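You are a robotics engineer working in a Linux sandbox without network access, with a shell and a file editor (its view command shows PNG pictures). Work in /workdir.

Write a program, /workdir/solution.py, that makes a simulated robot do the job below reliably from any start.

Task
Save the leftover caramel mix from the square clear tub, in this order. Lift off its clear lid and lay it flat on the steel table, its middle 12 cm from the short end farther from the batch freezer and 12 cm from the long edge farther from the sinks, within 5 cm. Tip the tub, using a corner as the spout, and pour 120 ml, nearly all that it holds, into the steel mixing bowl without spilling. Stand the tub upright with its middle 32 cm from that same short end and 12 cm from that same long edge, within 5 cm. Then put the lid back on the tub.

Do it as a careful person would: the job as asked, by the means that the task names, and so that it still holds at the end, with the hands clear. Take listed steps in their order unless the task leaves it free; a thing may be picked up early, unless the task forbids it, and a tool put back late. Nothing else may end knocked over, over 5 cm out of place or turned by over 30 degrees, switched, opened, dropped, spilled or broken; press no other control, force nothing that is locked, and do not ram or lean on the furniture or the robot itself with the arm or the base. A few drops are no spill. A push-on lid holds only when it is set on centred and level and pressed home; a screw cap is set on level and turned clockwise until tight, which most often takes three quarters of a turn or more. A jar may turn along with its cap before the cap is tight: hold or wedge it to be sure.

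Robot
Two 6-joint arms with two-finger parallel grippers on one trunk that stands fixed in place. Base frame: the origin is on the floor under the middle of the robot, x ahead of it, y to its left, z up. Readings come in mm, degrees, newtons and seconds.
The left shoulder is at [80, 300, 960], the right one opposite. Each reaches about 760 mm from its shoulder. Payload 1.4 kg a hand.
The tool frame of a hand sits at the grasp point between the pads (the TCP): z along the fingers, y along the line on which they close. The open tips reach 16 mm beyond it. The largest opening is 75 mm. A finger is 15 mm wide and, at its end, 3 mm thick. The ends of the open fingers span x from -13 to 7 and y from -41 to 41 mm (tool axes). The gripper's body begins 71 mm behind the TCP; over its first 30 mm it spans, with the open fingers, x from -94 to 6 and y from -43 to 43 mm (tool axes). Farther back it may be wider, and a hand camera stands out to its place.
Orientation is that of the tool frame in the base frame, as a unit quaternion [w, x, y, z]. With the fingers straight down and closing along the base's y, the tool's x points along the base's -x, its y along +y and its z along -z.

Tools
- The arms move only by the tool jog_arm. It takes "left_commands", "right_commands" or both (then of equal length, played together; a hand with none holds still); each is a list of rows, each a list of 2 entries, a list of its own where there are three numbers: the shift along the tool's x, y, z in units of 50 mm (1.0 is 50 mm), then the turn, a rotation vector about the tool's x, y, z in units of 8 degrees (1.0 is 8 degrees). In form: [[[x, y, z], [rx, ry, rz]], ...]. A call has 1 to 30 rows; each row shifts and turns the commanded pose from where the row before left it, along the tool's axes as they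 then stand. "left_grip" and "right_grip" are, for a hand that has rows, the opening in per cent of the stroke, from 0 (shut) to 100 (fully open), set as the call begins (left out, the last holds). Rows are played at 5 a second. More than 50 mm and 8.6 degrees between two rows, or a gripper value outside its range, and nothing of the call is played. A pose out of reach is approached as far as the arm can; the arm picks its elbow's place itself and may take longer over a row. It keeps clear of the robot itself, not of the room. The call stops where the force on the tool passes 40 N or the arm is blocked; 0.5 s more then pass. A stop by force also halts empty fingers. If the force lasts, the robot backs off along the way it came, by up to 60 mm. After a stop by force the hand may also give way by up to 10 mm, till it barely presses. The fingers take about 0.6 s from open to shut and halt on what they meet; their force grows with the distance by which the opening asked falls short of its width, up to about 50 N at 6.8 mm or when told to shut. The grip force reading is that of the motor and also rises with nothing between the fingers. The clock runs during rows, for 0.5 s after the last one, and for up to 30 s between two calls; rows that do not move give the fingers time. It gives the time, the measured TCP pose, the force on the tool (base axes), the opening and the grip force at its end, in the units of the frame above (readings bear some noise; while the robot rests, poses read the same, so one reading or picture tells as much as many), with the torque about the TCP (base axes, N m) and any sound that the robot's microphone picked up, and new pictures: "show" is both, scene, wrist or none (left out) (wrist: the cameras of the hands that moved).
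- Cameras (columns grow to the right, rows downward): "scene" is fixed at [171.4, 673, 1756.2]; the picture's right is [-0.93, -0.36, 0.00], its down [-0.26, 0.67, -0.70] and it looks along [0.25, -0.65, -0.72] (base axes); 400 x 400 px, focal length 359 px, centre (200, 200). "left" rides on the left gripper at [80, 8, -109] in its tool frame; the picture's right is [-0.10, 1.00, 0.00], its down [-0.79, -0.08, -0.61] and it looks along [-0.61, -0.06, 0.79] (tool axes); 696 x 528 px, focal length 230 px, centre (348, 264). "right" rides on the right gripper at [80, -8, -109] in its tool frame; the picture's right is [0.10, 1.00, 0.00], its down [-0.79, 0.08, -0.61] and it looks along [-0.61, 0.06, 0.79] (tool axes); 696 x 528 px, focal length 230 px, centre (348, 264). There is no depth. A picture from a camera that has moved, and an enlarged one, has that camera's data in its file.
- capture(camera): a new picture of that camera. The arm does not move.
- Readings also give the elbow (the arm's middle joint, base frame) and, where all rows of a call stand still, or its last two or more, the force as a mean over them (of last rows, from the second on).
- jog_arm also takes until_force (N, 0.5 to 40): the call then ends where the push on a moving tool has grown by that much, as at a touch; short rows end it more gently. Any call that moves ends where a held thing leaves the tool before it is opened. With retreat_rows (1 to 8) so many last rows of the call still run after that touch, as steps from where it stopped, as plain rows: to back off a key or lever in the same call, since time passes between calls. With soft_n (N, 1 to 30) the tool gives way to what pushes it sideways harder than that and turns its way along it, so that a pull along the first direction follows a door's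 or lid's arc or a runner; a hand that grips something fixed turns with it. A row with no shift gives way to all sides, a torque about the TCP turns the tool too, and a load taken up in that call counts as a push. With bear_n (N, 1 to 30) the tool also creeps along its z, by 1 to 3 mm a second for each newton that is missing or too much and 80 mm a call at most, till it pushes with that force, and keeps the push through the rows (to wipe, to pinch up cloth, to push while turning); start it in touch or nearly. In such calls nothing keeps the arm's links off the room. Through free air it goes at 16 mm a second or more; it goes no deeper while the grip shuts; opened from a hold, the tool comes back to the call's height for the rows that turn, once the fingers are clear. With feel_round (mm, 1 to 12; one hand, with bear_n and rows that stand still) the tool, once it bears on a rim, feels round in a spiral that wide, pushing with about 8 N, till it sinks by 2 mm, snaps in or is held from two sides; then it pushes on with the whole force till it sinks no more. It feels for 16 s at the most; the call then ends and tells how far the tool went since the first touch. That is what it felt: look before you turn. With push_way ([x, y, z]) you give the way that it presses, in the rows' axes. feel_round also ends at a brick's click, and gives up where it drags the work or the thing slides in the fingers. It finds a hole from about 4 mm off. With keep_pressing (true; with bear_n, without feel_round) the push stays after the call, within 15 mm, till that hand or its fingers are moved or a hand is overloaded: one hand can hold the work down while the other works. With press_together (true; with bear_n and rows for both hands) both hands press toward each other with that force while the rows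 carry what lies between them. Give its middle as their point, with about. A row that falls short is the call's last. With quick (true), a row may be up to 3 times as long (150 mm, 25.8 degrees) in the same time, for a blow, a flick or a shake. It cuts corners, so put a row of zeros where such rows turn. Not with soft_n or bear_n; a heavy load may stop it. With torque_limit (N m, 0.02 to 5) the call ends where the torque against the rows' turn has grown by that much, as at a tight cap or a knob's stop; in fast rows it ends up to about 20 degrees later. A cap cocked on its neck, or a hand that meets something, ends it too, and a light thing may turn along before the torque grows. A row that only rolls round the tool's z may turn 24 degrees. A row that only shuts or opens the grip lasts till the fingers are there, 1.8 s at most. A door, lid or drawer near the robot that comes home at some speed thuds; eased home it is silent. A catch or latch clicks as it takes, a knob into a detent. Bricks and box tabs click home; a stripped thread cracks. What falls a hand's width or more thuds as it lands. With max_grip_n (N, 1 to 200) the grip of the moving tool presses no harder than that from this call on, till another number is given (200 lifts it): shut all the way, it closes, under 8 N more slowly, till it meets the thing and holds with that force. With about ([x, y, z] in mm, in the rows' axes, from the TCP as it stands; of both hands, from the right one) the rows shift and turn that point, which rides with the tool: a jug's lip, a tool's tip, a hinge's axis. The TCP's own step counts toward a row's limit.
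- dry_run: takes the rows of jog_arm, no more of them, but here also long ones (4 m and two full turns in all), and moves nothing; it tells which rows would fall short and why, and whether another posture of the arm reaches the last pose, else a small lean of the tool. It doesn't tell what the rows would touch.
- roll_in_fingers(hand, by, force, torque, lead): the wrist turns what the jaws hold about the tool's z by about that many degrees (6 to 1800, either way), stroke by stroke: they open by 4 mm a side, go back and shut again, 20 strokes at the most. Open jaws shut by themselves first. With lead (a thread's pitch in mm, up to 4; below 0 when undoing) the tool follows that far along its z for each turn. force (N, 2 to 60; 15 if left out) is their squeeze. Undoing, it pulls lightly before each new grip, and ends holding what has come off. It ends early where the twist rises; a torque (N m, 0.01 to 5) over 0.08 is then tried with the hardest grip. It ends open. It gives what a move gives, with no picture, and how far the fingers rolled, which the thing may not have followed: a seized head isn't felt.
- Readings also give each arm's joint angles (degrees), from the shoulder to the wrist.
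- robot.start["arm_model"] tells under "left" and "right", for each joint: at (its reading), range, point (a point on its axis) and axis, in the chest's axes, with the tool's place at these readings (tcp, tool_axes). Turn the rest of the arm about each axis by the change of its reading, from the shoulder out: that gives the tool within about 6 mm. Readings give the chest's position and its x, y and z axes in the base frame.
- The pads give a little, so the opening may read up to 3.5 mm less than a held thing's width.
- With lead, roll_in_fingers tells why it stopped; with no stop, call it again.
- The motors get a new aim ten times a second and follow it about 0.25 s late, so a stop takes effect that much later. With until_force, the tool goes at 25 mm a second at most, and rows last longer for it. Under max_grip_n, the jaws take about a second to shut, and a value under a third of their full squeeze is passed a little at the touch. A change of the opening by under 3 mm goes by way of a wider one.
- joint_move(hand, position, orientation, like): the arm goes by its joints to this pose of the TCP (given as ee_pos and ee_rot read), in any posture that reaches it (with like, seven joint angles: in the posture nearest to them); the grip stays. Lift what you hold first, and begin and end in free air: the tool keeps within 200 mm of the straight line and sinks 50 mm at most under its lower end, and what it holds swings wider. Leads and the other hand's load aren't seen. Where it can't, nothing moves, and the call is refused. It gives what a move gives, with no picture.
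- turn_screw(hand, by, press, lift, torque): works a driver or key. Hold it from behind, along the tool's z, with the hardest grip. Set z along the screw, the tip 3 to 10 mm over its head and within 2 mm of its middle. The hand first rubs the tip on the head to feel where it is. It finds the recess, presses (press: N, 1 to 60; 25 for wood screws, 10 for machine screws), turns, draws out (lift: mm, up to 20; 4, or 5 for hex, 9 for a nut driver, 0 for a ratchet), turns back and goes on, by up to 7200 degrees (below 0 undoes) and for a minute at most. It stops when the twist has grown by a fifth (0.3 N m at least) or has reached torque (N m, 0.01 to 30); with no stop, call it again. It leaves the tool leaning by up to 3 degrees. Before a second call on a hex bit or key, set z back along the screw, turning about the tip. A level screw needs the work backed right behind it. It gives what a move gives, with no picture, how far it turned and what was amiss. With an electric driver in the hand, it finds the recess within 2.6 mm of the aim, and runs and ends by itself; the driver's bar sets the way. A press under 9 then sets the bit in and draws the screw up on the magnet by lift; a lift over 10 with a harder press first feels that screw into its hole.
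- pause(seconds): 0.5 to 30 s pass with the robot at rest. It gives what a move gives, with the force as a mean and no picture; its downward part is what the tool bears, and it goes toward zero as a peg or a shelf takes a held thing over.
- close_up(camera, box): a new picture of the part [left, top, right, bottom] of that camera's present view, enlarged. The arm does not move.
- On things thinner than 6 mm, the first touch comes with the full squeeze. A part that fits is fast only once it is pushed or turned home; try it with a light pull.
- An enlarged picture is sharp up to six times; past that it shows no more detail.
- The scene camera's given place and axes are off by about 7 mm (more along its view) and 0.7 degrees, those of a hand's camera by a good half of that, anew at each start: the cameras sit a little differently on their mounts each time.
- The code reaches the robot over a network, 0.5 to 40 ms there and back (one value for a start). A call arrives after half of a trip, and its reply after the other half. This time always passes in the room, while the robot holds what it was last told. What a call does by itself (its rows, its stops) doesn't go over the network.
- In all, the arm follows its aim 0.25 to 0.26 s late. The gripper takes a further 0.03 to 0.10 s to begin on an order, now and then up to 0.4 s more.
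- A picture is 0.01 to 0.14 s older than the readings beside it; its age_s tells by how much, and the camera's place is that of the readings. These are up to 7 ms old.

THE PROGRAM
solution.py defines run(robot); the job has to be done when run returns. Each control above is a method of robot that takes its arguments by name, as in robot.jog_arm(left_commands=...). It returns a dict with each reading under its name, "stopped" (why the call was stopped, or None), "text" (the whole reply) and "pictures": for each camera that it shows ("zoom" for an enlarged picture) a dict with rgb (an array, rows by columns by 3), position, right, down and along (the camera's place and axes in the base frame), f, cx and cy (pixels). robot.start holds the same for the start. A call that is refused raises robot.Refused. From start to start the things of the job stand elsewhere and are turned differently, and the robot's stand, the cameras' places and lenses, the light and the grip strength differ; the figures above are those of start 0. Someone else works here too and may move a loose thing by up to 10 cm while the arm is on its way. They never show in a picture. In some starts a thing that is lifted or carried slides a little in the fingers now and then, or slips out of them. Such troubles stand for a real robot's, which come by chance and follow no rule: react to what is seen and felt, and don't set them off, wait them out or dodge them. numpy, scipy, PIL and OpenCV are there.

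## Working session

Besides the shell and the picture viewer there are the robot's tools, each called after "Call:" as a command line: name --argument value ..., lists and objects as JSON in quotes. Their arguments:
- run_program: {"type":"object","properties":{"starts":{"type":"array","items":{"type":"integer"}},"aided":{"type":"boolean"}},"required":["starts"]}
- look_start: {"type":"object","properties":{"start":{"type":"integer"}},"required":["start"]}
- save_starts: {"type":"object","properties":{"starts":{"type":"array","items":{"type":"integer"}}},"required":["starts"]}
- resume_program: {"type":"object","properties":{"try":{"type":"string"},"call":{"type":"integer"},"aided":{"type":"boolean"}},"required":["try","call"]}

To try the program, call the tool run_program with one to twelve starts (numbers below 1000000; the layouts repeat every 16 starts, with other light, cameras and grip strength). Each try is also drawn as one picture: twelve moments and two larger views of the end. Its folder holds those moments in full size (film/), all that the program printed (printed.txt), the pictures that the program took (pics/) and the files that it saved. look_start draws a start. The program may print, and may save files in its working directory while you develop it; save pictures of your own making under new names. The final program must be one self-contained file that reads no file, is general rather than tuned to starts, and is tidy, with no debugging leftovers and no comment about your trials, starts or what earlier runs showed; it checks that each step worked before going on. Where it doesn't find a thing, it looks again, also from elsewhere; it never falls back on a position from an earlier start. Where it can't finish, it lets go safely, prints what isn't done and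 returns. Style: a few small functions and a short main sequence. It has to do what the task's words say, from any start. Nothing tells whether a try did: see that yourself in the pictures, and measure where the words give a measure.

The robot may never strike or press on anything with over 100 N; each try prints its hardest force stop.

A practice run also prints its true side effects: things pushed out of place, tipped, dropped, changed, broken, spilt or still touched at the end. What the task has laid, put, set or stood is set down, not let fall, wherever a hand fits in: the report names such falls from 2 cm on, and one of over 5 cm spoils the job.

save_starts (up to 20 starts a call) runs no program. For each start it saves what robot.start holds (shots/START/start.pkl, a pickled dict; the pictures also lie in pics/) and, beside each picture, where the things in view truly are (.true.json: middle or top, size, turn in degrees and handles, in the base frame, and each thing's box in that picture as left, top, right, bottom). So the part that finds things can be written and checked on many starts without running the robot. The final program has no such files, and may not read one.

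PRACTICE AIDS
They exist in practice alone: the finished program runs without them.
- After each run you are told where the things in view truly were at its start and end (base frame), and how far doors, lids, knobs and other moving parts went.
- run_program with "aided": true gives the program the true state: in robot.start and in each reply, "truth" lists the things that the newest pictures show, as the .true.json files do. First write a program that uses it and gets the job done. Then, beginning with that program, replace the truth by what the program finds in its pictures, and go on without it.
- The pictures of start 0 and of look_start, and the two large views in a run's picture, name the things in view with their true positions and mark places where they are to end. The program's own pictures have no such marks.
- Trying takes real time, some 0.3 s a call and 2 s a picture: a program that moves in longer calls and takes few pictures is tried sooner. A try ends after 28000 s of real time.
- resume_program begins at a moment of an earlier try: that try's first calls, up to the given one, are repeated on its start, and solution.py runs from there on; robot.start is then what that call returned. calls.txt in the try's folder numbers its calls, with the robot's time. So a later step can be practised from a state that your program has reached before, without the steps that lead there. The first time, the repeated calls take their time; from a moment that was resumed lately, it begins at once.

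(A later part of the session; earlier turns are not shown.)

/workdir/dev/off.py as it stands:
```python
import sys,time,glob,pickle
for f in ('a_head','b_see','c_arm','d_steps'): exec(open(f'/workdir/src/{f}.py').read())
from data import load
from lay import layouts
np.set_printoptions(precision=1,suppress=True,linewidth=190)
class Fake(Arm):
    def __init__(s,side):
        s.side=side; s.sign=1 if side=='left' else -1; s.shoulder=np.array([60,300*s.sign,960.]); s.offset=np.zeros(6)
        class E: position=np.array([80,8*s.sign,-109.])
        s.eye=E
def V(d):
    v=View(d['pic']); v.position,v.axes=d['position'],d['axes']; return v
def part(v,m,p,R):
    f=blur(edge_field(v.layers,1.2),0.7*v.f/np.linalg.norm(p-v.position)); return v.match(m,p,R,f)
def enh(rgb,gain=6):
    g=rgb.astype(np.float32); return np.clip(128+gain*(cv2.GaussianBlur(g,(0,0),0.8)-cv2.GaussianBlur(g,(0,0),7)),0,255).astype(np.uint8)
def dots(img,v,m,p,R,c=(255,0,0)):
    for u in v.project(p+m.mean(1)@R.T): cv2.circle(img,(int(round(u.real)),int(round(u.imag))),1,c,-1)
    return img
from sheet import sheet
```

```bash
cd /workdir && cat src/d_steps.py
```

```text
# ---------------------------------------------------------------- finding things

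def viewpoint(arm, target, distance, aside):
    """The steepest pose within reach from which the camera sees a point at that distance."""
    azimuth = np.degrees(np.arctan2(*(target - arm.shoulder)[1::-1])) + aside
    for down in range(55, 10, -5):
        R = hand(azimuth, 81 - down)
        p = target - turn('z', azimuth) @ turn('y', down) @ [distance, 0, 0] - R @ arm.eye.position
        if arm.room((p, R)) > 5:
            break
    return p, R


def spot(arm, model, near):
    """The upright pose of a thing near a point as the camera sees it from where it is, or None."""
    for scale in (1.5, 2.8, 1.5):
        view = arm.view(near + model * [scale, scale, 1])
        match, p, R = view.fit(model, view.search(model, near, 80 * scale))
        if model is LID and view.match(HANDLE, p, R) < (0.1 if on_tub(p) else 0.3):
            match = 0
        if scale > 2:
            near = np.r_[p[:2], near[2]]
        elif match > 0.42 and apart(p, near) < 45:
            return upright(model, p, R)
    return None


def find(arm, name, model, *places, plausible=lambda p: True):
    """Looks for a thing at each of the places, and then again from other sides."""
    for distance, aside in ((340, 0), (350, 15), (350, -15), (430, 0)):
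        for near in places:
            arm.swing(*viewpoint(arm, near + model.mean((0, 1)) * 0.8, distance, aside))
            thing = spot(arm, model, near)
            if thing and plausible(thing[0]):
                return thing
    raise Trouble(f'the {name} was not found')


def confirm(arm, model, thing):
    """A close look on the way to a thing; it corrects the pose, or tells that the thing has been moved.

    Where a doubted thing has since been found at the same place again, that finding stands.
    """
    def turned(R):
        return heading(thing[1].T @ R)

    def stayed(p, R):
        return apart(p, thing[0]) < 25 and abs(turned(R)) < 15

    view = arm.view(thing[0] + model * 1.3 @ thing[1].T)
    fits = [view.fit(model, [guess]) for guess in (thing, *view.search(model, thing[0], 110))]
    match, p, R = max(fits, key=lambda fit: fit[0] + 0.08 * stayed(*fit[1:]) - (apart(fit[1], thing[0]) > 115))
    p, R = upright(model, p, R)
    if match > 0.25 and stayed(p, R):
        return p, turn('z', turned(R)) @ thing[1]
    if apart(arm.doubted, thing[0]) < 10:
        return thing
    arm.doubted = thing[0]
    raise Trouble('a thing is no longer where it was seen')


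def tub_view(arm, tub):
    return arm.view(tub[0] + BODY * [2.2, 2.2, 1] @ tub[1].T)


def watch(arm, tub):
    """Parks an arm with its camera on the tub; gives a check that the tub still stands where it does now."""
    arm.posture(PARK)
    tub = tub[0] + tub_view(arm, tub).tub_shift(*tub, 60), tub[1]

    def check():
        if np.linalg.norm(tub_view(arm, tub).tub_shift(*tub, 105)) > 25:
            raise Trouble('the tub has been moved')
    return check


def clear_of(thing, radius, height, *poses):
    """Whether the gripper's body and its camera stay out of an upright cylinder at these poses."""
    points = np.concatenate([p + GRIPPER @ R.T for p, R in poses]) - thing
    return ((np.hypot(points[:, 0], points[:, 1]) > radius) | (points[:, 2] > height)).all()


# ---------------------------------------------------------------- the lid

def on_tub(lid):
    return lid[2] > TABLE + 50


def lid_grasp(arm, lid, goal, tub):
    """The hand's lean, and its angle to the handle, with which both places are within reach."""
    def reaches(thing, skew, lean):
        R = hand(heading(thing[1], -25) + skew, lean)
        low, high = (thing[0] + UP * 13, R), (thing[0] + UP * 50, R)
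        return arm.room(low, high) > 3 and (on_tub(thing[0]) or clear_of(tub, 115, 110, low))

    options = [(lean + 1.5 * max(lean - TABLE_LEAN, 0) + abs(skew), lean, skew)
               for lean in range(45, 80 if on_tub(lid[0]) else TABLE_LEAN + 1, 2)
               if reaches(goal, 0, min(lean, TABLE_LEAN)) for skew in range(-40, 41, 5) if reaches(lid, skew, lean)]
    if not options:
        raise Trouble('the lid is out of reach')
    return min(options)[1:]


def take_lid(arm, lid, goal, tub):
    """Lifts the lid by its handle; gives the lean with which the hand is to set it down."""
    lean, skew = lid_grasp(arm, lid, goal, tub)
    azimuth = heading(lid[1], -25) + skew
    arm.move(*arm.raised((lid[0] + turn('z', azimuth) @ [-65, 0, 0], hand(azimuth, min(lean, 50))), 100), opening=70)
    lid = confirm(arm, LID, lid)
    azimuth = heading(lid[1], azimuth - skew) + skew
    p = lid[0] + UP * 16
    arm.lower(p, hand(azimuth, lean))
    arm.grasp(12, 24)
    arm.move(p + UP * 25, step=8)
    if not on_tub(p):
        arm.shift(away(p, tub, 215), step=10)
    arm.move(*arm.raised(arm.aim, CARRY - arm.aim[0][2]), step=15)
    return min(lean, TABLE_LEAN)


def put_lid(arm, goal, lean):
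    """Sets the held lid down; the hand still holds it."""
    p, R = goal[0] + UP * 16, hand(heading(goal[1], -25), lean)
    arm.move(*arm.raised((p, R), CARRY - p[2]))
    if not arm.lower(p, R):
        raise Trouble('the lid met nothing to rest on')


def seat_lid(arm):
    """Bears lightly on the lid with loose fingers and circles, so that it drops into the rim."""
    arm.picked = None
    arm.grip(25)
    p, R = arm.aim[0] - UP * 4, arm.aim[1]
    radii = np.r_[np.linspace(8, 18, 10), np.linspace(18, 8, 10)]
    circle = [p + turn('z', 40 * k) @ [r, 0, 0] for k, r in enumerate(radii)]
    arm.follow([(at, R) for at in [p, *circle, p] if arm.room((at, R)) > -1], learn=0)


def lid_offset(arm, tub):
    """How far the lid's handle lies from the middle of the tub."""
    view = tub_view(arm, tub)
    return apart(view.shift_of(HANDLE_FROM_BEHIND, tub[0] + SEAT, tub[1], 35), view.tub_shift(*tub, 35))


# ---------------------------------------------------------------- the tub

class Pinch:
    """A hold on the tub's side wall. The hand is rolled outward so that rim and wall wedge between the pads."""
    LIFTING = (55, 30, 8, 24), (60, 26, 8, 27), (48, 36, 5, 20), (64, 21, 10, 29)       # lean, depth, along, roll
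    SLIDING = *LIFTING, (58, 26, -30, 26)

    def __init__(self, arm, side, quarter, kind):
        lean, depth, along, roll = kind
        self.arm, self.quarter, self.half = arm, quarter, np.array((81, 88) if quarter % 2 else (88, 81))
        self.rolled = turn('x', -side * roll)
        self.p = np.array([along, side * (self.half[1] - 8), 100]) - self.rolled @ UP * depth
        self.R = self.rolled @ hand(0, lean)

    def frame(self, tub):
        """The tub's pose with x along the held wall."""
        return tub[0], turn('z', heading(tub[1]) + 90 * self.quarter)

    def at(self, frame, back=0, out=0):
        """The hand's pose on the tub, or drawn back and out from it."""
        return frame[0] + frame[1] @ (self.p + self.rolled @ [-back, 0, out]), frame[1] @ self.R

    def room(self, frame, bowl):
        """The joints' room for this hold, up to 10 degrees; below zero where the bowl is in the way."""
        if not clear_of(bowl, 153, 142, *(self.at(frame, 0, out) for out in (0, 25, 50))):
            return -1
        return min(self.arm.room(self.at(frame), self.at(frame, 0, 65), self.at(frame, 80, 110)), 10)

    def lifts(self, frame):
        """Whether the tub can be raised above the bowl from there."""
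        return self.arm.room(self.arm.raised(self.at(frame), 160)) > 3

    def pouring(self, target, toward, tilt):
        """The hand's pose with the wall's far corner tipped over a point, the tub just clear of the bowl's rim."""
        T = turn('z', toward) @ turn('y', tilt) @ turn('z', 45)
        spout = np.r_[(self.half - 14) * [1, -1], 100]
        corners = np.array([[60, -57, 0], [60, 57, 0], [-60, -57, 0], [80, -77, 100]])
        height = 155 + max(45 - tilt, 0) / 2 - ((corners - spout) @ T.T)[:, 2].min()
        return self.at((target + turn('z', toward) @ [-15, 0, height] - T @ spout, T))

    def aim_pour(self, bowl):
        """The point in the bowl and the direction for which the pour is within reach, or None."""
        for short in (0, 20, 40, 55):
            target = bowl - [short, 0, 0]
            room, toward = max((self.arm.room(*(self.pouring(target, toward, t) for t in (10, 45, 92))), toward)
                               for toward in range(-115, -40, 5))
            if room > 4:
                return target, toward
        return None


def pinches(arm, side, kinds):
    return [Pinch(arm, side, quarter, kind) for kind in kinds for quarter in (0, 1, -1)]


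def pouring_pinch(arm, tub, bowl):
    """A pinch with which the tub can be taken, lifted past the bowl and poured, or None."""
    ranked = sorted(((c.room(c.frame(tub), bowl), c) for c in pinches(arm, -1, Pinch.LIFTING)), key=lambda c: -c[0])
    return next((c for room, c in ranked
                 if room > 3 and apart(tub[0], bowl) > 245 and c.lifts(c.frame(tub)) and c.aim_pour(bowl)), None)


def take_tub(pinch, model, tub):
    """Pinches the tub's wall; gives the tub's pose with x along that wall."""
    arm, frame = pinch.arm, pinch.frame(tub)
    arm.move(*pinch.at(frame, 80, 110), opening=54)
    p, R = confirm(arm, model, tub)
    frame = p, R @ tub[1].T @ frame[1]
    arm.move(*arm.raised(pinch.at(frame, 0, 85), 0))
    arm.move(*arm.raised(pinch.at(frame, 0, 58), 0), step=10, learn=0.7)
    if not all(arm.move(*pinch.at(frame, 0, out), step=10, learn=learn, slack=16) for out, learn in ((8, 0.7), (0, 0))):
        raise Trouble('the fingers came down on the tub')
    arm.grasp(10, 22)
    return frame


def slid(tub, by, angle):
    return tub[0] + by * [1, 1, 0], turn('z', angle) @ tub[1]


def sliding_pinch(arm, tub, by, angle, bowl):
    """A pinch with which the tub can be slid and turned on the table, or None. The arm's own side goes first."""
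    for side in (arm.sign, -arm.sign):
        room, pinch = max(((min(c.room(c.frame(tub), bowl), c.room(slid(c.frame(tub), by, angle), bowl)), c)
                           for c in pinches(arm, side, Pinch.SLIDING)), key=lambda c: c[0])
        if room > 3:
            return pinch
    return None


def lift_tub(arm):
    start = arm.aim
    for height in (20, 40, 70, 100, 155):
        arm.move(*arm.raised(start, height), step=12)


def hold_over_bowl(pinch, bowl):
    """Brings the tub over the bowl, tilted short of pouring, and follows the bowl if it has been moved."""
    for _ in range(3):
        aim = pinch.aim_pour(bowl)
        if not aim:
            break
        pinch.arm.follow([pinch.pouring(*aim, t) for t in (10, 25, 40)], step=20, turn_step=4)
        pinch.arm.move(*pinch.pouring(*aim, 45), step=15, turn_step=2)
        seen = next(filter(None, (spot(pinch.arm, BOWL, bowl - UP * sag) for sag in (8, 18, 0))), None)
        if not seen:
            break
        if apart(seen[0], bowl) < 22:
            return bowl, aim
        bowl = np.r_[seen[0][:2], bowl[2]]
    raise Trouble('the tub could not be brought over the bowl')


def tip(pinch, aim, tilt):
    """Tips the tub slowly, lets it run and brings it back to where nothing flows."""
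    arm = pinch.arm
    for t in (55, 65, tilt - 6, tilt):
        arm.move(*pinch.pouring(*aim, t), step=10, turn_step=1.5)
    arm.robot.pause(seconds=5)
    arm.follow([pinch.pouring(*aim, t) for t in (65, 50)], step=20, turn_step=4)
    arm.move(*pinch.pouring(*aim, 45), step=15, turn_step=2)


def caramel_left(pinch):
    """The ml in the tilted tub, from the size of the pool in its lowest corner."""
    arm = pinch.arm
    arm.robot.pause(seconds=2)
    pool = arm.p + arm.R @ pinch.R.T @ (np.r_[(pinch.half - 35) * [1, -1], 15] - pinch.p)
    return FULL * (arm.view().caramel_area(pool) / 7450) ** 1.4


def stand_tub(pinch, goal, bowl):
    """Stands the held tub as near to the goal as the arm reaches, turned so that the other hand can put the lid on."""
    arm = pinch.arm
    for shift in sorted(itertools.product(range(-200, 101, 10), range(-150, 41, 10), [0]), key=np.linalg.norm):
        frames = [(goal + shift, turn('z', azimuth)) for azimuth in range(-40, 75, 5)]
        options = [(abs(heading(frame[1] @ turn('z', 90 * pinch.quarter), -20) + 20) - 2 * room, k)
                   for k, frame in enumerate(frames) for room in [pinch.room(frame, bowl)]
                   if room > 4 and pinch.lifts(frame)]
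        if options and apart(goal + shift, bowl) > 235:
            break
    else:
        raise Trouble("the tub's place is out of reach")
    pose = pinch.at(frames[min(options)[1]])
    arm.move(*arm.raised(pose, 160))
    arm.lower(*pose)
    arm.let_go()
    return goal + shift


# ---------------------------------------------------------------- the job

def first_sight(view, model, near):
    return view.fit(model, view.search(model, np.array([*near, TABLE]), 220))[1]


class Job:
    """The steps. Each one looks, acts, and returns whether it then sees its work done.

    Places are kept as the left camera sees them; the right one sees them shifted by self.shift.
    """

    def __init__(self, robot):
        self.left, self.right = Arm(robot, 'left'), Arm(robot, 'right')
        self.tub = self.lid = self.bowl = self.corner = self.pinch = None
        self.shift, self.caramel, self.asides = np.zeros(3), FULL, itertools.cycle((0, 8, -8))

    def survey(self):
        """find the tub, the bowl and the table's corner"""
        for arm in (self.left, self.right):
            if arm.p[2] < TABLE + 80:
                arm.move(np.r_[arm.p[0] - 15, arm.p[1], TABLE + 80])
            arm.posture(PARK)
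        aside = next(self.asides)
        self.bowl = first_sight(self.right.look_around(aside)[1], BOWL, RIGHT_AREA)
        self.right.posture(PARK)
        views = self.left.look_around(aside)
        self.tub = find(self.left, 'tub', CLOSED_TUB, first_sight(views[2], CLOSED_TUB, LEFT_AREA))
        self.corner = table_corner(views, self.tub[0])
        self.lid = self.tub[0] + SEAT, self.tub[1]
        return True

    @property
    def tub_model(self):
        return FULL_TUB if self.caramel > FULL / 2 else RIM

    def find_lid(self):
        tub = self.tub[0]
        self.lid = find(self.left, 'lid', LID, self.lid[0], tub + [0, 170, 0], self.corner + LID_PLACE, tub + SEAT,
                        plausible=lambda p: apart(p, tub) < 130 if on_tub(p) else apart(p, tub) > 100)
        if on_tub(self.lid[0]):
            self.tub = self.lid[0] - SEAT, self.lid[1]

    def find_tub(self):
        near = np.r_[self.tub[0][:2], self.corner[2]]
        self.tub = find(self.left, 'tub', self.tub_model, near, near - [0, 150, 0])

    def move_lid(self, goal):
        """Sets the lid down at a pose, still holding it. If it slips, it will be looked for on the table first."""
        lid, self.lid = self.lid, (np.r_[self.lid[0][:2], self.corner[2]], self.lid[1])
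        put_lid(self.left, goal, take_lid(self.left, lid, goal, self.tub[0]))

    def lid_to_table(self):
        goal = self.corner + LID_PLACE
        goal = goal + away(goal, self.tub[0], 190, 30), np.eye(3)
        self.move_lid(goal)
        self.lid = goal
        self.left.let_go()
        self.find_lid()

    def lay_lid(self):
        """lay the lid at its place on the table"""
        self.find_lid()
        self.lid_to_table()
        return not on_tub(self.lid[0]) and apart(self.lid[0], self.corner + LID_PLACE) < 38

    def slide(self, by, angle):
        """Slides the tub with the left hand, or else with the right one."""
        tub, pinch = self.tub, sliding_pinch(self.left, self.tub, by, angle, self.bowl - self.shift)
        if not pinch:
            self.left.posture(PARK)
            tub = find(self.right, 'tub', self.tub_model, self.tub[0] + self.shift)
            pinch = sliding_pinch(self.right, tub, by, angle, self.bowl)
        if not pinch:
            raise Trouble('the tub is out of reach')
        pinch.arm.move(*pinch.at(slid(take_tub(pinch, self.tub_model, tub), by, angle)), step=8, turn_step=3, learn=0)
        pinch.arm.let_go()
        self.right.posture(PARK)
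        self.tub = slid(self.tub, by, angle)

    def make_room(self, tub):
        """Slides the tub by as little as lets the right hand take it and pour."""
        moves = itertools.product(range(-160, 61, 20), range(-60, 161, 20), range(-45, 46, 15))
        for x, y, angle in sorted(moves, key=lambda move: np.linalg.norm(np.multiply(move, [1, 1, 2]))):
            by = np.array([x, y, 0])
            if (self.tub[0][0] + x > self.corner[0] + 75 and apart(self.tub[0] + by, self.lid[0]) > 195
                    and all(pouring_pinch(self.right, slid(tub, by + [dx, dy, 0], angle + twist), self.bowl)
                            for dx, dy, twist in ((0, 0, 0), (0, -25, 0), (15, -10, 0), (0, 5, -5), (0, 0, 5)))
                    and (sliding_pinch(self.left, self.tub, by, angle, self.bowl - self.shift)
                         or sliding_pinch(self.right, tub, by, angle, self.bowl))):
                return self.slide(by, angle)
        raise Trouble('there is no place from which the tub can be poured')

    def pour(self):
        """Tips the held tub farther each time, by what the pool in it shows, until the rest is small."""
        pinch, tilt = self.pinch, 79.5
        self.bowl, aim = hold_over_bowl(pinch, self.bowl)
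        while self.caramel > MOST_REST and tilt < 100 and self.right.room(pinch.pouring(*aim, tilt)) > 0:
            tip(pinch, aim, tilt)
            self.caramel = caramel_left(pinch)
            tilt += np.clip(7 * (np.cbrt(self.caramel) - np.cbrt(REST)), 2, 8)
        self.right.follow([pinch.pouring(*aim, t) for t in (25, 10)], step=20, turn_step=5)

    def empty_tub(self):
        """pour the caramel into the bowl"""
        if self.caramel <= MOST_REST:
            return True
        self.find_tub()
        check = watch(self.left, self.tub)
        self.bowl = find(self.right, 'bowl', BOWL, self.bowl, self.tub[0] - [0, 300, 0])[0]
        tub = find(self.right, 'tub', self.tub_model, np.r_[self.tub[0][:2], self.bowl[2]])
        check()
        self.shift, self.bowl[2] = np.clip(tub[0] - self.tub[0], -45, 45), tub[0][2]
        self.pinch = pouring_pinch(self.right, tub, self.bowl)
        if not self.pinch:
            self.right.posture(PARK)
            self.make_room(tub)
            return False
        self.bowl[2] = take_tub(self.pinch, self.tub_model, tub)[0][2]
        check()
        lift_tub(self.right)
        self.pour()
        if self.caramel > MOST_REST:
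            raise Trouble(f'about {self.caramel:.0f} ml are still in the tub')
        return True

    def tub_in_place(self):
        self.find_tub()
        return apart(self.tub[0], self.corner + TUB_PLACE) < 30 and -55 < heading(self.tub[1], -20) < 15

    def place_tub(self):
        """stand the tub at its place"""
        goal = self.corner + TUB_PLACE
        if self.right.picked:
            place = stand_tub(self.pinch, np.r_[(goal + self.shift)[:2], self.bowl[2]], self.bowl)
            self.tub = place - self.shift, self.tub[1]
            self.right.posture(PARK)
        else:
            self.find_tub()
            angle = heading(self.tub[1], -20)
            self.slide(goal - self.tub[0], np.clip(angle, -40, 0) - angle)
        return self.tub_in_place()

    def close_tub(self):
        """put the lid back on the tub"""
        self.find_lid()
        if on_tub(self.lid[0]):
            self.lid_to_table()
        if not (self.tub_in_place() or self.place_tub()):
            return False
        check = watch(self.right, (self.tub[0] + self.shift, self.tub[1]))
        seat = self.tub[0] + SEAT, self.tub[1]
        self.move_lid(seat)
        check()
        self.lid = seat
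        seat_lid(self.left)
        self.left.let_go()
        self.find_lid()
        seated = on_tub(self.lid[0]) and lid_offset(self.left, self.tub) < 3.5
        return seated and apart(self.tub[0], self.corner + TUB_PLACE) < 42

    def attempt(self, step):
        """Repeats a step until it is seen to be done; after any trouble the hands first let go and withdraw."""
        for _ in range(8):
            try:
                if step():
                    return True
            except (Trouble, self.left.robot.Refused) as trouble:
                print(f'Trouble: {trouble}')
                self.withdraw()
                if self.left.picked or self.right.picked:
                    break
        return False

    def withdraw(self):
        """Parks the arms; one that holds something goes first."""
        for arm in sorted((self.left, self.right), key=lambda arm: not arm.picked):
            for _ in range(3):
                try:
                    arm.withdraw()
                    break
                except (Trouble, arm.robot.Refused) as trouble:
                    print(f'Trouble while withdrawing: {trouble}')


def run(robot):
    job = Job(robot)
    steps = [job.survey, job.lay_lid, job.empty_tub, job.place_tub, job.close_tub]
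    while steps and job.attempt(steps[0]):
        steps.pop(0)
    job.withdraw()
    print('Not done: ' + '; '.join(step.__doc__ for step in steps) if steps else 'Done.')
```

Call:
run_program --starts '[610,611,613,614,617,626,627,629,630,633,636,639]'

```text
start 610: the program ran to its end; ended at 217 s after 160 calls; force stops 0; side effects: none; picture: runs/036_start610/film.png
truly, at the start (base frame, mm): pan lid middle [509.0, -10.0, 996.0], turned -178.0 degrees; prep table front edge top [504.0, -135.0, 890.0], turned -90.0 degrees; clear tub middle [509.0, -10.0, 940.0], turned -178.0 degrees; steel mixing bowl middle [530.0, -240.0, 952.0], turned -90.0 degrees; ice cream scoop middle [675.0, 260.0, 903.0], turned -86.0 degrees
truly, at the end (base frame, mm): pan lid middle [501.0, 101.0, 996.0], turned 158.0 degrees; prep table front edge top [504.0, -135.0, 890.0], turned -90.0 degrees; clear tub middle [501.0, 102.0, 940.0], turned 158.0 degrees; steel mixing bowl middle [531.0, -241.0, 952.0], turned -91.0 degrees
truly, parts that move: kitchen scale tare button slides from 0 (shut) to 2 (open) mm: -0 at the start, -0 to -0 on the way, -0 at the end
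Done.

start 611: the program ran to its end; ended at 185 s after 137 calls; force stops 0; side effects: none; picture: runs/036_start611/film.png
truly, at the start (base frame, mm): pan lid middle [560.0, 54.0, 996.0], turned 175.0 degrees; prep table front edge top [454.0, -135.0, 890.0], turned -90.0 degrees; clear tub middle [560.0, 54.0, 940.0], turned 175.0 degrees; steel mixing bowl middle [440.0, -279.0, 952.0], turned -89.0 degrees; ice cream scoop middle [625.0, 260.0, 903.0], turned -86.0 degrees
truly, at the end (base frame, mm): pan lid middle [463.0, 107.0, 996.0], turned 156.0 degrees; prep table front edge top [454.0, -135.0, 890.0], turned -90.0 degrees; clear tub middle [462.0, 108.0, 940.0], turned 156.0 degrees; steel mixing bowl middle [440.0, -279.0, 952.0], turned -89.0 degrees
truly, parts that move: kitchen scale tare button slides from 0 (shut) to 2 (open) mm: -0 at the start, -0 to -0 on the way, -0 at the end
Done.

start 613: the program ran to its end; ended at 202 s after 148 calls; force stops 0; side effects: none; picture: runs/036_start613/film.png
truly, at the start (base frame, mm): pan lid middle [558.0, 53.0, 996.0], turned 4.0 degrees; prep table front edge top [454.0, -135.0, 890.0], turned -90.0 degrees; clear tub middle [558.0, 53.0, 940.0], turned 4.0 degrees; steel mixing bowl middle [439.0, -251.0, 952.0], turned -7.0 degrees; ice cream scoop middle [625.0, 260.0, 903.0], turned -86.0 degrees
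truly, at the end (base frame, mm): pan lid middle [461.0, 95.0, 996.0], turned -21.0 degrees; prep table front edge top [454.0, -135.0, 890.0], turned -90.0 degrees; clear tub middle [460.0, 95.0, 940.0], turned -21.0 degrees; steel mixing bowl middle [439.0, -251.0, 952.0], turned -7.0 degrees
truly, parts that move: kitchen scale tare button slides from 0 (shut) to 2 (open) mm: -0 at the start, -0 to -0 on the way, -0 at the end
Done.

start 614: the program ran to its end; ended at 245 s after 182 calls; force stops 0; side effects: none; picture: runs/036_start614/film.png
truly, at the start (base frame, mm): pan lid middle [430.0, -33.0, 996.0], turned 172.0 degrees; prep table front edge top [454.0, -185.0, 890.0], turned -90.0 degrees; clear tub middle [430.0, -33.0, 940.0], turned 172.0 degrees; steel mixing bowl middle [442.0, -298.0, 952.0], turned -91.0 degrees; ice cream scoop middle [625.0, 210.0, 903.0], turned -86.0 degrees
truly, at the end (base frame, mm): pan lid middle [449.0, 51.0, 996.0], turned 159.0 degrees; prep table front edge top [454.0, -185.0, 890.0], turned -90.0 degrees; clear tub middle [448.0, 51.0, 940.0], turned 159.0 degrees; steel mixing bowl middle [442.0, -298.0, 952.0], turned -91.0 degrees
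truly, parts that move: kitchen scale tare button slides from 0 (shut) to 2 (open) mm: -0 at the start, -0 to -0 on the way, -0 at the end
Trouble: the right hand lost what it held
Done.

start 617: the program ran to its end; ended at 219 s after 160 calls; force stops 0; side effects: none; picture: runs/036_start617/film.png
truly, at the start (base frame, mm): pan lid middle [555.0, -7.0, 996.0], turned -174.0 degrees; prep table front edge top [504.0, -135.0, 890.0], turned -90.0 degrees; clear tub middle [555.0, -7.0, 940.0], turned -174.0 degrees; steel mixing bowl middle [495.0, -253.0, 952.0], turned 179.0 degrees; ice cream scoop middle [675.0, 260.0, 903.0], turned -86.0 degrees
truly, at the end (base frame, mm): pan lid middle [505.0, 96.0, 996.0], turned 158.0 degrees; prep table front edge top [504.0, -135.0, 890.0], turned -90.0 degrees; clear tub middle [504.0, 98.0, 940.0], turned 158.0 degrees; steel mixing bowl middle [495.0, -253.0, 952.0], turned 179.0 degrees
truly, parts that move: kitchen scale tare button slides from 0 (shut) to 2 (open) mm: -0 at the start, -0 to -0 on the way, -0 at the end
Done.

start 626: the program ran to its end; ended at 218 s after 167 calls; force stops 0; side effects: none; picture: runs/036_start626/film.png
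truly, at the start (base frame, mm): pan lid middle [509.0, -10.0, 996.0], turned -178.0 degrees; prep table front edge top [504.0, -135.0, 890.0], turned -90.0 degrees; clear tub middle [509.0, -10.0, 940.0], turned -178.0 degrees; steel mixing bowl middle [530.0, -240.0, 952.0], turned -90.0 degrees; ice cream scoop middle [675.0, 260.0, 903.0], turned -86.0 degrees
truly, at the end (base frame, mm): pan lid middle [493.0, 118.0, 996.0], turned 161.0 degrees; prep table front edge top [504.0, -135.0, 890.0], turned -90.0 degrees; clear tub middle [493.0, 119.0, 940.0], turned 161.0 degrees; steel mixing bowl middle [530.0, -240.0, 952.0], turned -90.0 degrees
truly, parts that move: kitchen scale tare button slides from 0 (shut) to 2 (open) mm: -0 at the start, -0 to -0 on the way, -0 at the end
Done.

start 627: the program ran to its end; ended at 186 s after 138 calls; force stops 0; side effects: none; picture: runs/036_start627/film.png
truly, at the start (base frame, mm): pan lid middle [560.0, 54.0, 996.0], turned 175.0 degrees; prep table front edge top [454.0, -135.0, 890.0], turned -90.0 degrees; clear tub middle [560.0, 54.0, 940.0], turned 175.0 degrees; steel mixing bowl middle [440.0, -279.0, 952.0], turned -89.0 degrees; ice cream scoop middle [625.0, 260.0, 903.0], turned -86.0 degrees
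truly, at the end (base frame, mm): pan lid middle [459.0, 113.0, 996.0], turned 161.0 degrees; prep table front edge top [454.0, -135.0, 890.0], turned -90.0 degrees; clear tub middle [458.0, 114.0, 940.0], turned 161.0 degrees; steel mixing bowl middle [440.0, -279.0, 952.0], turned -89.0 degrees
truly, parts that move: kitchen scale tare button slides from 0 (shut) to 2 (open) mm: -0 at the start, -0 to -0 on the way, -0 at the end
Done.

start 629: the program ran to its end; ended at 186 s after 138 calls; force stops 0; side effects: none; picture: runs/036_start629/film.png
truly, at the start (base frame, mm): pan lid middle [558.0, 53.0, 996.0], turned 4.0 degrees; prep table front edge top [454.0, -135.0, 890.0], turned -90.0 degrees; clear tub middle [558.0, 53.0, 940.0], turned 4.0 degrees; steel mixing bowl middle [439.0, -251.0, 952.0], turned -7.0 degrees; ice cream scoop middle [625.0, 260.0, 903.0], turned -86.0 degrees
truly, at the end (base frame, mm): pan lid middle [456.0, 113.0, 996.0], turned -19.0 degrees; prep table front edge top [454.0, -135.0, 890.0], turned -90.0 degrees; clear tub middle [455.0, 114.0, 940.0], turned -19.0 degrees; steel mixing bowl middle [439.0, -251.0, 952.0], turned -7.0 degrees
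truly, parts that move: kitchen scale tare button slides from 0 (shut) to 2 (open) mm: -0 at the start, -0 to -0 on the way, -0 at the end
Done.

start 630: the program ran to its end; ended at 290 s after 224 calls; force stops 0; side effects: none; picture: runs/036_start630/film.png
truly, at the start (base frame, mm): pan lid middle [430.0, -33.0, 996.0], turned 172.0 degrees; prep table front edge top [454.0, -185.0, 890.0], turned -90.0 degrees; clear tub middle [430.0, -33.0, 940.0], turned 172.0 degrees; steel mixing bowl middle [442.0, -298.0, 952.0], turned -91.0 degrees; ice cream scoop middle [625.0, 210.0, 903.0], turned -86.0 degrees
truly, at the end (base frame, mm): pan lid middle [440.0, 37.0, 996.0], turned 159.0 degrees; prep table front edge top [454.0, -185.0, 890.0], turned -90.0 degrees; clear tub middle [439.0, 39.0, 940.0], turned 159.0 degrees; steel mixing bowl middle [442.0, -298.0, 952.0], turned -91.0 degrees
truly, parts that move: kitchen scale tare button slides from 0 (shut) to 2 (open) mm: -0 at the start, -0 to -0 on the way, -0 at the end
Done.

start 633: the program ran to its end; ended at 237 s after 172 calls; force stops 0; side effects: none; picture: runs/036_start633/film.png
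truly, at the start (base frame, mm): pan lid middle [555.0, -7.0, 996.0], turned -174.0 degrees; prep table front edge top [504.0, -135.0, 890.0], turned -90.0 degrees; clear tub middle [555.0, -7.0, 940.0], turned -174.0 degrees; steel mixing bowl middle [495.0, -253.0, 952.0], turned 179.0 degrees; ice cream scoop middle [675.0, 260.0, 903.0], turned -86.0 degrees
truly, at the end (base frame, mm): pan lid middle [513.0, 95.0, 996.0], turned 155.0 degrees; prep table front edge top [504.0, -135.0, 890.0], turned -90.0 degrees; clear tub middle [512.0, 96.0, 940.0], turned 155.0 degrees; steel mixing bowl middle [495.0, -253.0, 952.0], turned 179.0 degrees
truly, parts that move: kitchen scale tare button slides from 0 (shut) to 2 (open) mm: -0 at the start, -0 to -0 on the way, -0 at the end
Done.

start 636: the program ran to its end; ended at 219 s after 161 calls; force stops 0; side effects: none; picture: runs/036_start636/film.png
truly, at the start (base frame, mm): pan lid middle [566.0, -16.0, 996.0], turned -82.0 degrees; prep table front edge top [504.0, -135.0, 890.0], turned -90.0 degrees; clear tub middle [566.0, -16.0, 940.0], turned -82.0 degrees; steel mixing bowl middle [490.0, -297.0, 952.0], turned -175.0 degrees; ice cream scoop middle [675.0, 260.0, 903.0], turned -86.0 degrees
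truly, at the end (base frame, mm): pan lid middle [499.0, 106.0, 996.0], turned -43.0 degrees; prep table front edge top [504.0, -135.0, 890.0], turned -90.0 degrees; clear tub middle [499.0, 107.0, 940.0], turned -43.0 degrees; steel mixing bowl middle [490.0, -297.0, 952.0], turned -175.0 degrees
truly, parts that move: kitchen scale tare button slides from 0 (shut) to 2 (open) mm: -0 at the start, -0 to -0 on the way, -0 at the end
Done.

start 639: the program ran to its end; ended at 189 s after 142 calls; force stops 0; side effects: none; picture: runs/036_start639/film.png
truly, at the start (base frame, mm): pan lid middle [617.0, 35.0, 996.0], turned -174.0 degrees; prep table front edge top [504.0, -135.0, 890.0], turned -90.0 degrees; clear tub middle [617.0, 35.0, 940.0], turned -174.0 degrees; steel mixing bowl middle [530.0, -240.0, 952.0], turned -90.0 degrees; ice cream scoop middle [675.0, 260.0, 903.0], turned -86.0 degrees
truly, at the end (base frame, mm): pan lid middle [493.0, 104.0, 996.0], turned 161.0 degrees; prep table front edge top [504.0, -135.0, 890.0], turned -90.0 degrees; clear tub middle [493.0, 105.0, 940.0], turned 161.0 degrees; steel mixing bowl middle [530.0, -240.0, 952.0], turned -90.0 degrees
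truly, parts that move: kitchen scale tare button slides from 0 (shut) to 2 (open) mm: -0 at the start, -0 to -0 on the way, -0 at the end
Done.
```

```bash
cd /workdir && cat dev/chk.py && python3 dev/chk.py 036; ls runs/036_start614 runs/036_start614/film
```

```text
"""Independent check from the scene film: the lid's place on the table during the pour, and the pool in the bowl at the end."""
exec(open('off.py').read())
import json,os,re
from PIL import Image
L=layouts(); ims=[]
for d in sorted(glob.glob(f'/workdir/runs/{sys.argv[1]}_*')):
    s=int(d.split('start')[1]); l=L[s%16]; goal=l['corner']+[120,-120,0]
    j=json.load(open(d+'/pics/000_scene.json')); fs=sorted(glob.glob(d+'/film/*.png'))
    T=[int(re.search(r'_(\d+)s',f)[1]) for f in fs]
    pour=float(next(x for x in open(d+'/calls.txt') if 'pause' in x).split()[1])
    def view(f):
        a=np.array(Image.open(f).convert('RGB')); h,w=a.shape[:2]; a=a[:,(w-h)//2:(w+h)//2]
        return View(dict(j,rgb=cv2.resize(a,(400,400),interpolation=cv2.INTER_AREA)))
    v0=view(fs[0]); b=v0.shift_of(BOWL,l['bowl'],np.eye(3),25)
    k=int(np.argmin([abs(t-pour+5) for t in T])); v=view(fs[k])
    m,p,R=v.fit(LID,v.search(LID,goal+b,70)); p=p+(v.position-p)*(890-p[2])/(v.position[2]-p[2])
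    ve=view(fs[-1]); area=ve.caramel_area(l['bowl']+[0,0,25])
    print(s,f'frame {T[k]} s (pour {pour:.0f})','lid match',round(m,2),'off goal',(p-b-goal)[:2],'pool in bowl',round(area))
    def crop(v,c,r):
        u=v.project(c); h=int(r*v.f/np.linalg.norm(c-v.position)); return cv2.resize(cv2.getRectSubPix(v.rgb,(2*h,2*h),(u.real,u.imag)),(260,260),interpolation=cv2.INTER_CUBIC),u,130/h
    im,u,z=crop(v,goal+b,170); im=np.clip((im-im.mean())*2+110,0,255).astype(np.uint8)
    for q in (v.project(goal+b+outline(50,50,50,0)[:,0])-u)*z: cv2.circle(im,(int(130+q.real),int(130+q.imag)),1,(255,0,0),-1)
    cv2.putText(im,str(s),(5,22),0,0.7,(255,255,0),2)
    ims+=[im,crop(ve,(l['bowl']+l['corner']+[120,-320,100])/2,330)[0]]
sheet(ims,6,260)
runs/036_start614:
calls.txt
film
film.png
pics
printed.txt
solution.py

runs/036_start614/film:
00_0s.png
01_17s.png
02_35s.png
03_54s.png
04_71s.png
05_89s.png
06_104s.png
07_124s.png
08_149s.png
09_177s.png
10_210s.png
11_245s.png
Traceback (most recent call last):
  File "/workdir/dev/chk.py", line 2, in <module>
    exec(open('off.py').read())
         ~~~~^^^^^^^^^^
FileNotFoundError: [Errno 2] No such file or directory: 'off.py'
```

View /workdir/runs/036_start614/film.png

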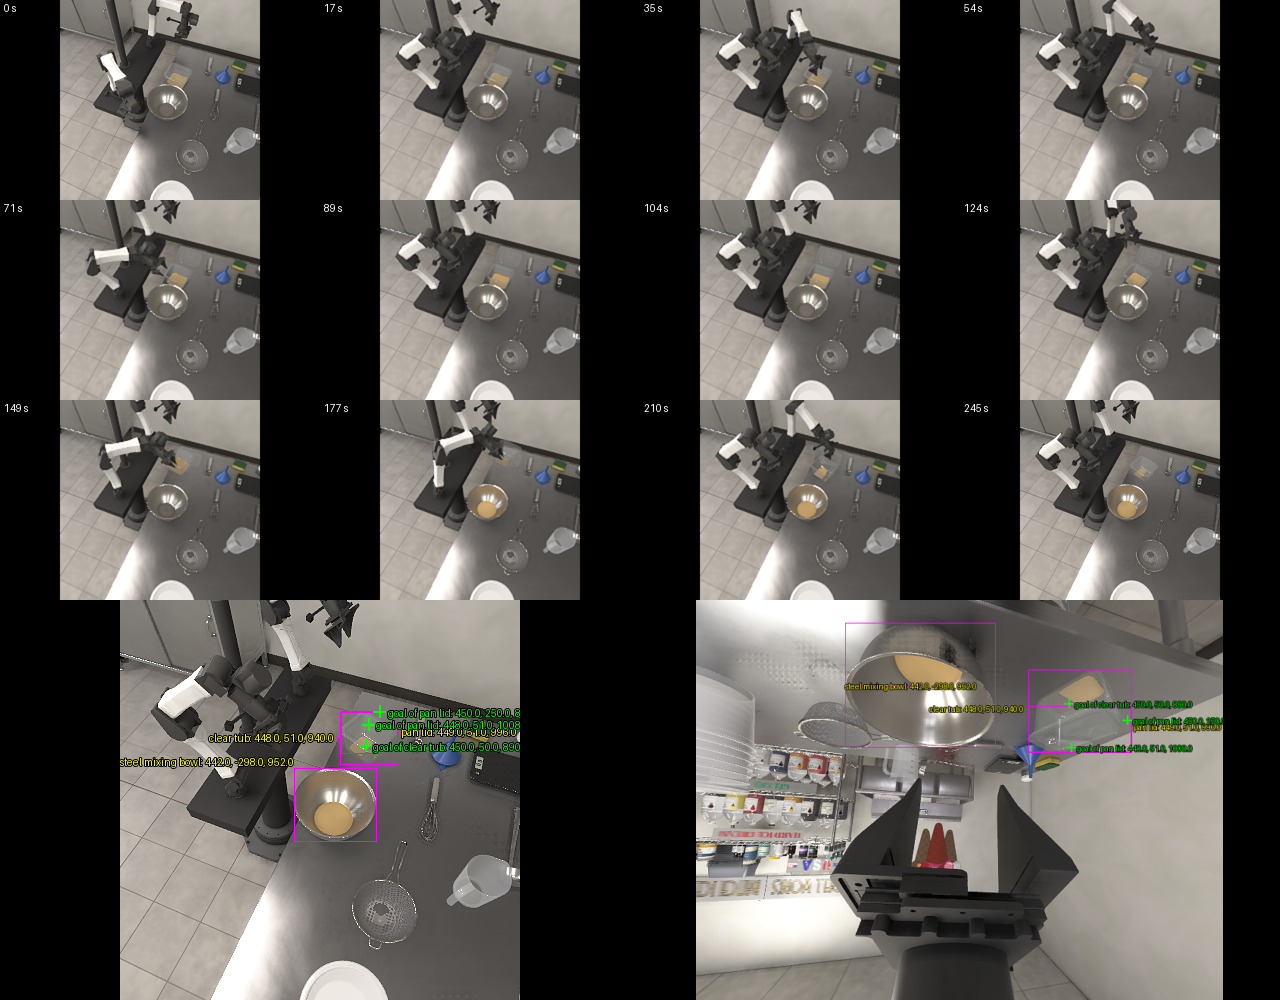

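```bash
cd /workdir/dev && python3 chk.py 036; ls -la ../pics/a.png; sed -n 55,125p ../runs/036_start614/calls.txt | cut -c1-220
```

```text
610 frame 123 s (pour 138) lid match 0.57 off goal [-12.3 -13.7] pool in bowl 9418
611 frame 90 s (pour 104) lid match 0.59 off goal [ -4.1 -10.4] pool in bowl 35422
613 frame 94 s (pour 103) lid match 0.54 off goal [-2.9 -3.7] pool in bowl 16092
614 frame 149 s (pour 166) lid match 0.36 off goal [-42.1  20.4] pool in bowl 31305
617 frame 141 s (pour 139) lid match 0.4 off goal [-11.4  -8.6] pool in bowl 7473
626 frame 137 s (pour 138) lid match 0.27 off goal [-37.4  -1.2] pool in bowl 4049
627 frame 90 s (pour 104) lid match 0.16 off goal [-32.5   0.1] pool in bowl 8429
629 frame 89 s (pour 104) lid match 0.2 off goal [-32.1  41.8] pool in bowl 3396
630 frame 120 s (pour 134) lid match 0.3 off goal [-1.5 -6.6] pool in bowl 2503
633 frame 140 s (pour 140) lid match 0.33 off goal [-39.   48.6] pool in bowl 620
636 frame 146 s (pour 138) lid match 0.48 off goal [ 29.1 -84.7] pool in bowl 25597
639 frame 108 s (pour 108) lid match 0.32 off goal [-70.8  53.5] pool in bowl 0
-rw-r--r-- 1 agent agent 1605127 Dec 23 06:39 ../pics/a.png
55 68.2 s close_up
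56 71.0 s jog_arm
57 71.0 s close_up
58 73.0 s jog_arm
59 74.1 s jog_arm
60 75.9 s jog_arm
61 76.6 s jog_arm
62 78.3 s jog_arm
63 78.4 s close_up
64 79.6 s jog_arm
65 80.6 s jog_arm
66 81.7 s jog_arm
67 83.5 s jog_arm
68 85.4 s jog_arm
69 86.2 s jog_arm
70 88.9 s jog_arm
71 90.3 s jog_arm
72 93.0 s jog_arm
73 93.1 s close_up
74 96.4 s jog_arm
75 96.4 s close_up
76 98.2 s jog_arm
77 98.2 s close_up
78 100.7 s jog_arm
79 100.8 s close_up
80 101.3 s close_up
81 103.9 s jog_arm
82 106.3 s jog_arm
83 106.3 s close_up
84 108.2 s jog_arm
85 109.4 s jog_arm
86 111.1 s jog_arm
87 111.9 s jog_arm
88 113.6 s jog_arm
89 115.2 s jog_arm
90 116.9 s jog_arm
91 118.9 s jog_arm
92 119.8 s jog_arm
93 121.2 s jog_arm
94 123.5 s jog_arm
95 123.5 s close_up
96 126.8 s jog_arm
97 126.9 s close_up
98 128.6 s jog_arm
99 128.6 s close_up
100 131.2 s jog_arm
101 131.2 s close_up
102 131.8 s close_up
103 134.9 s jog_arm
104 135.0 s close_up
105 136.9 s jog_arm
106 138.0 s jog_arm
107 139.8 s jog_arm
108 140.5 s jog_arm
109 142.3 s jog_arm
110 142.3 s close_up
111 143.6 s jog_arm
112 144.6 s jog_arm
113 145.8 s jog_arm
114 147.0 s jog_arm
115 148.5 s jog_arm
116 152.3 s jog_arm
117 153.4 s jog_arm
118 153.5 s close_up
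119 155.7 s jog_arm
120 157.7 s jog_arm
121 159.4 s jog_arm
122 161.0 s jog_arm
123 166.5 s pause
124 168.7 s jog_arm
125 169.8 s jog_arm
```

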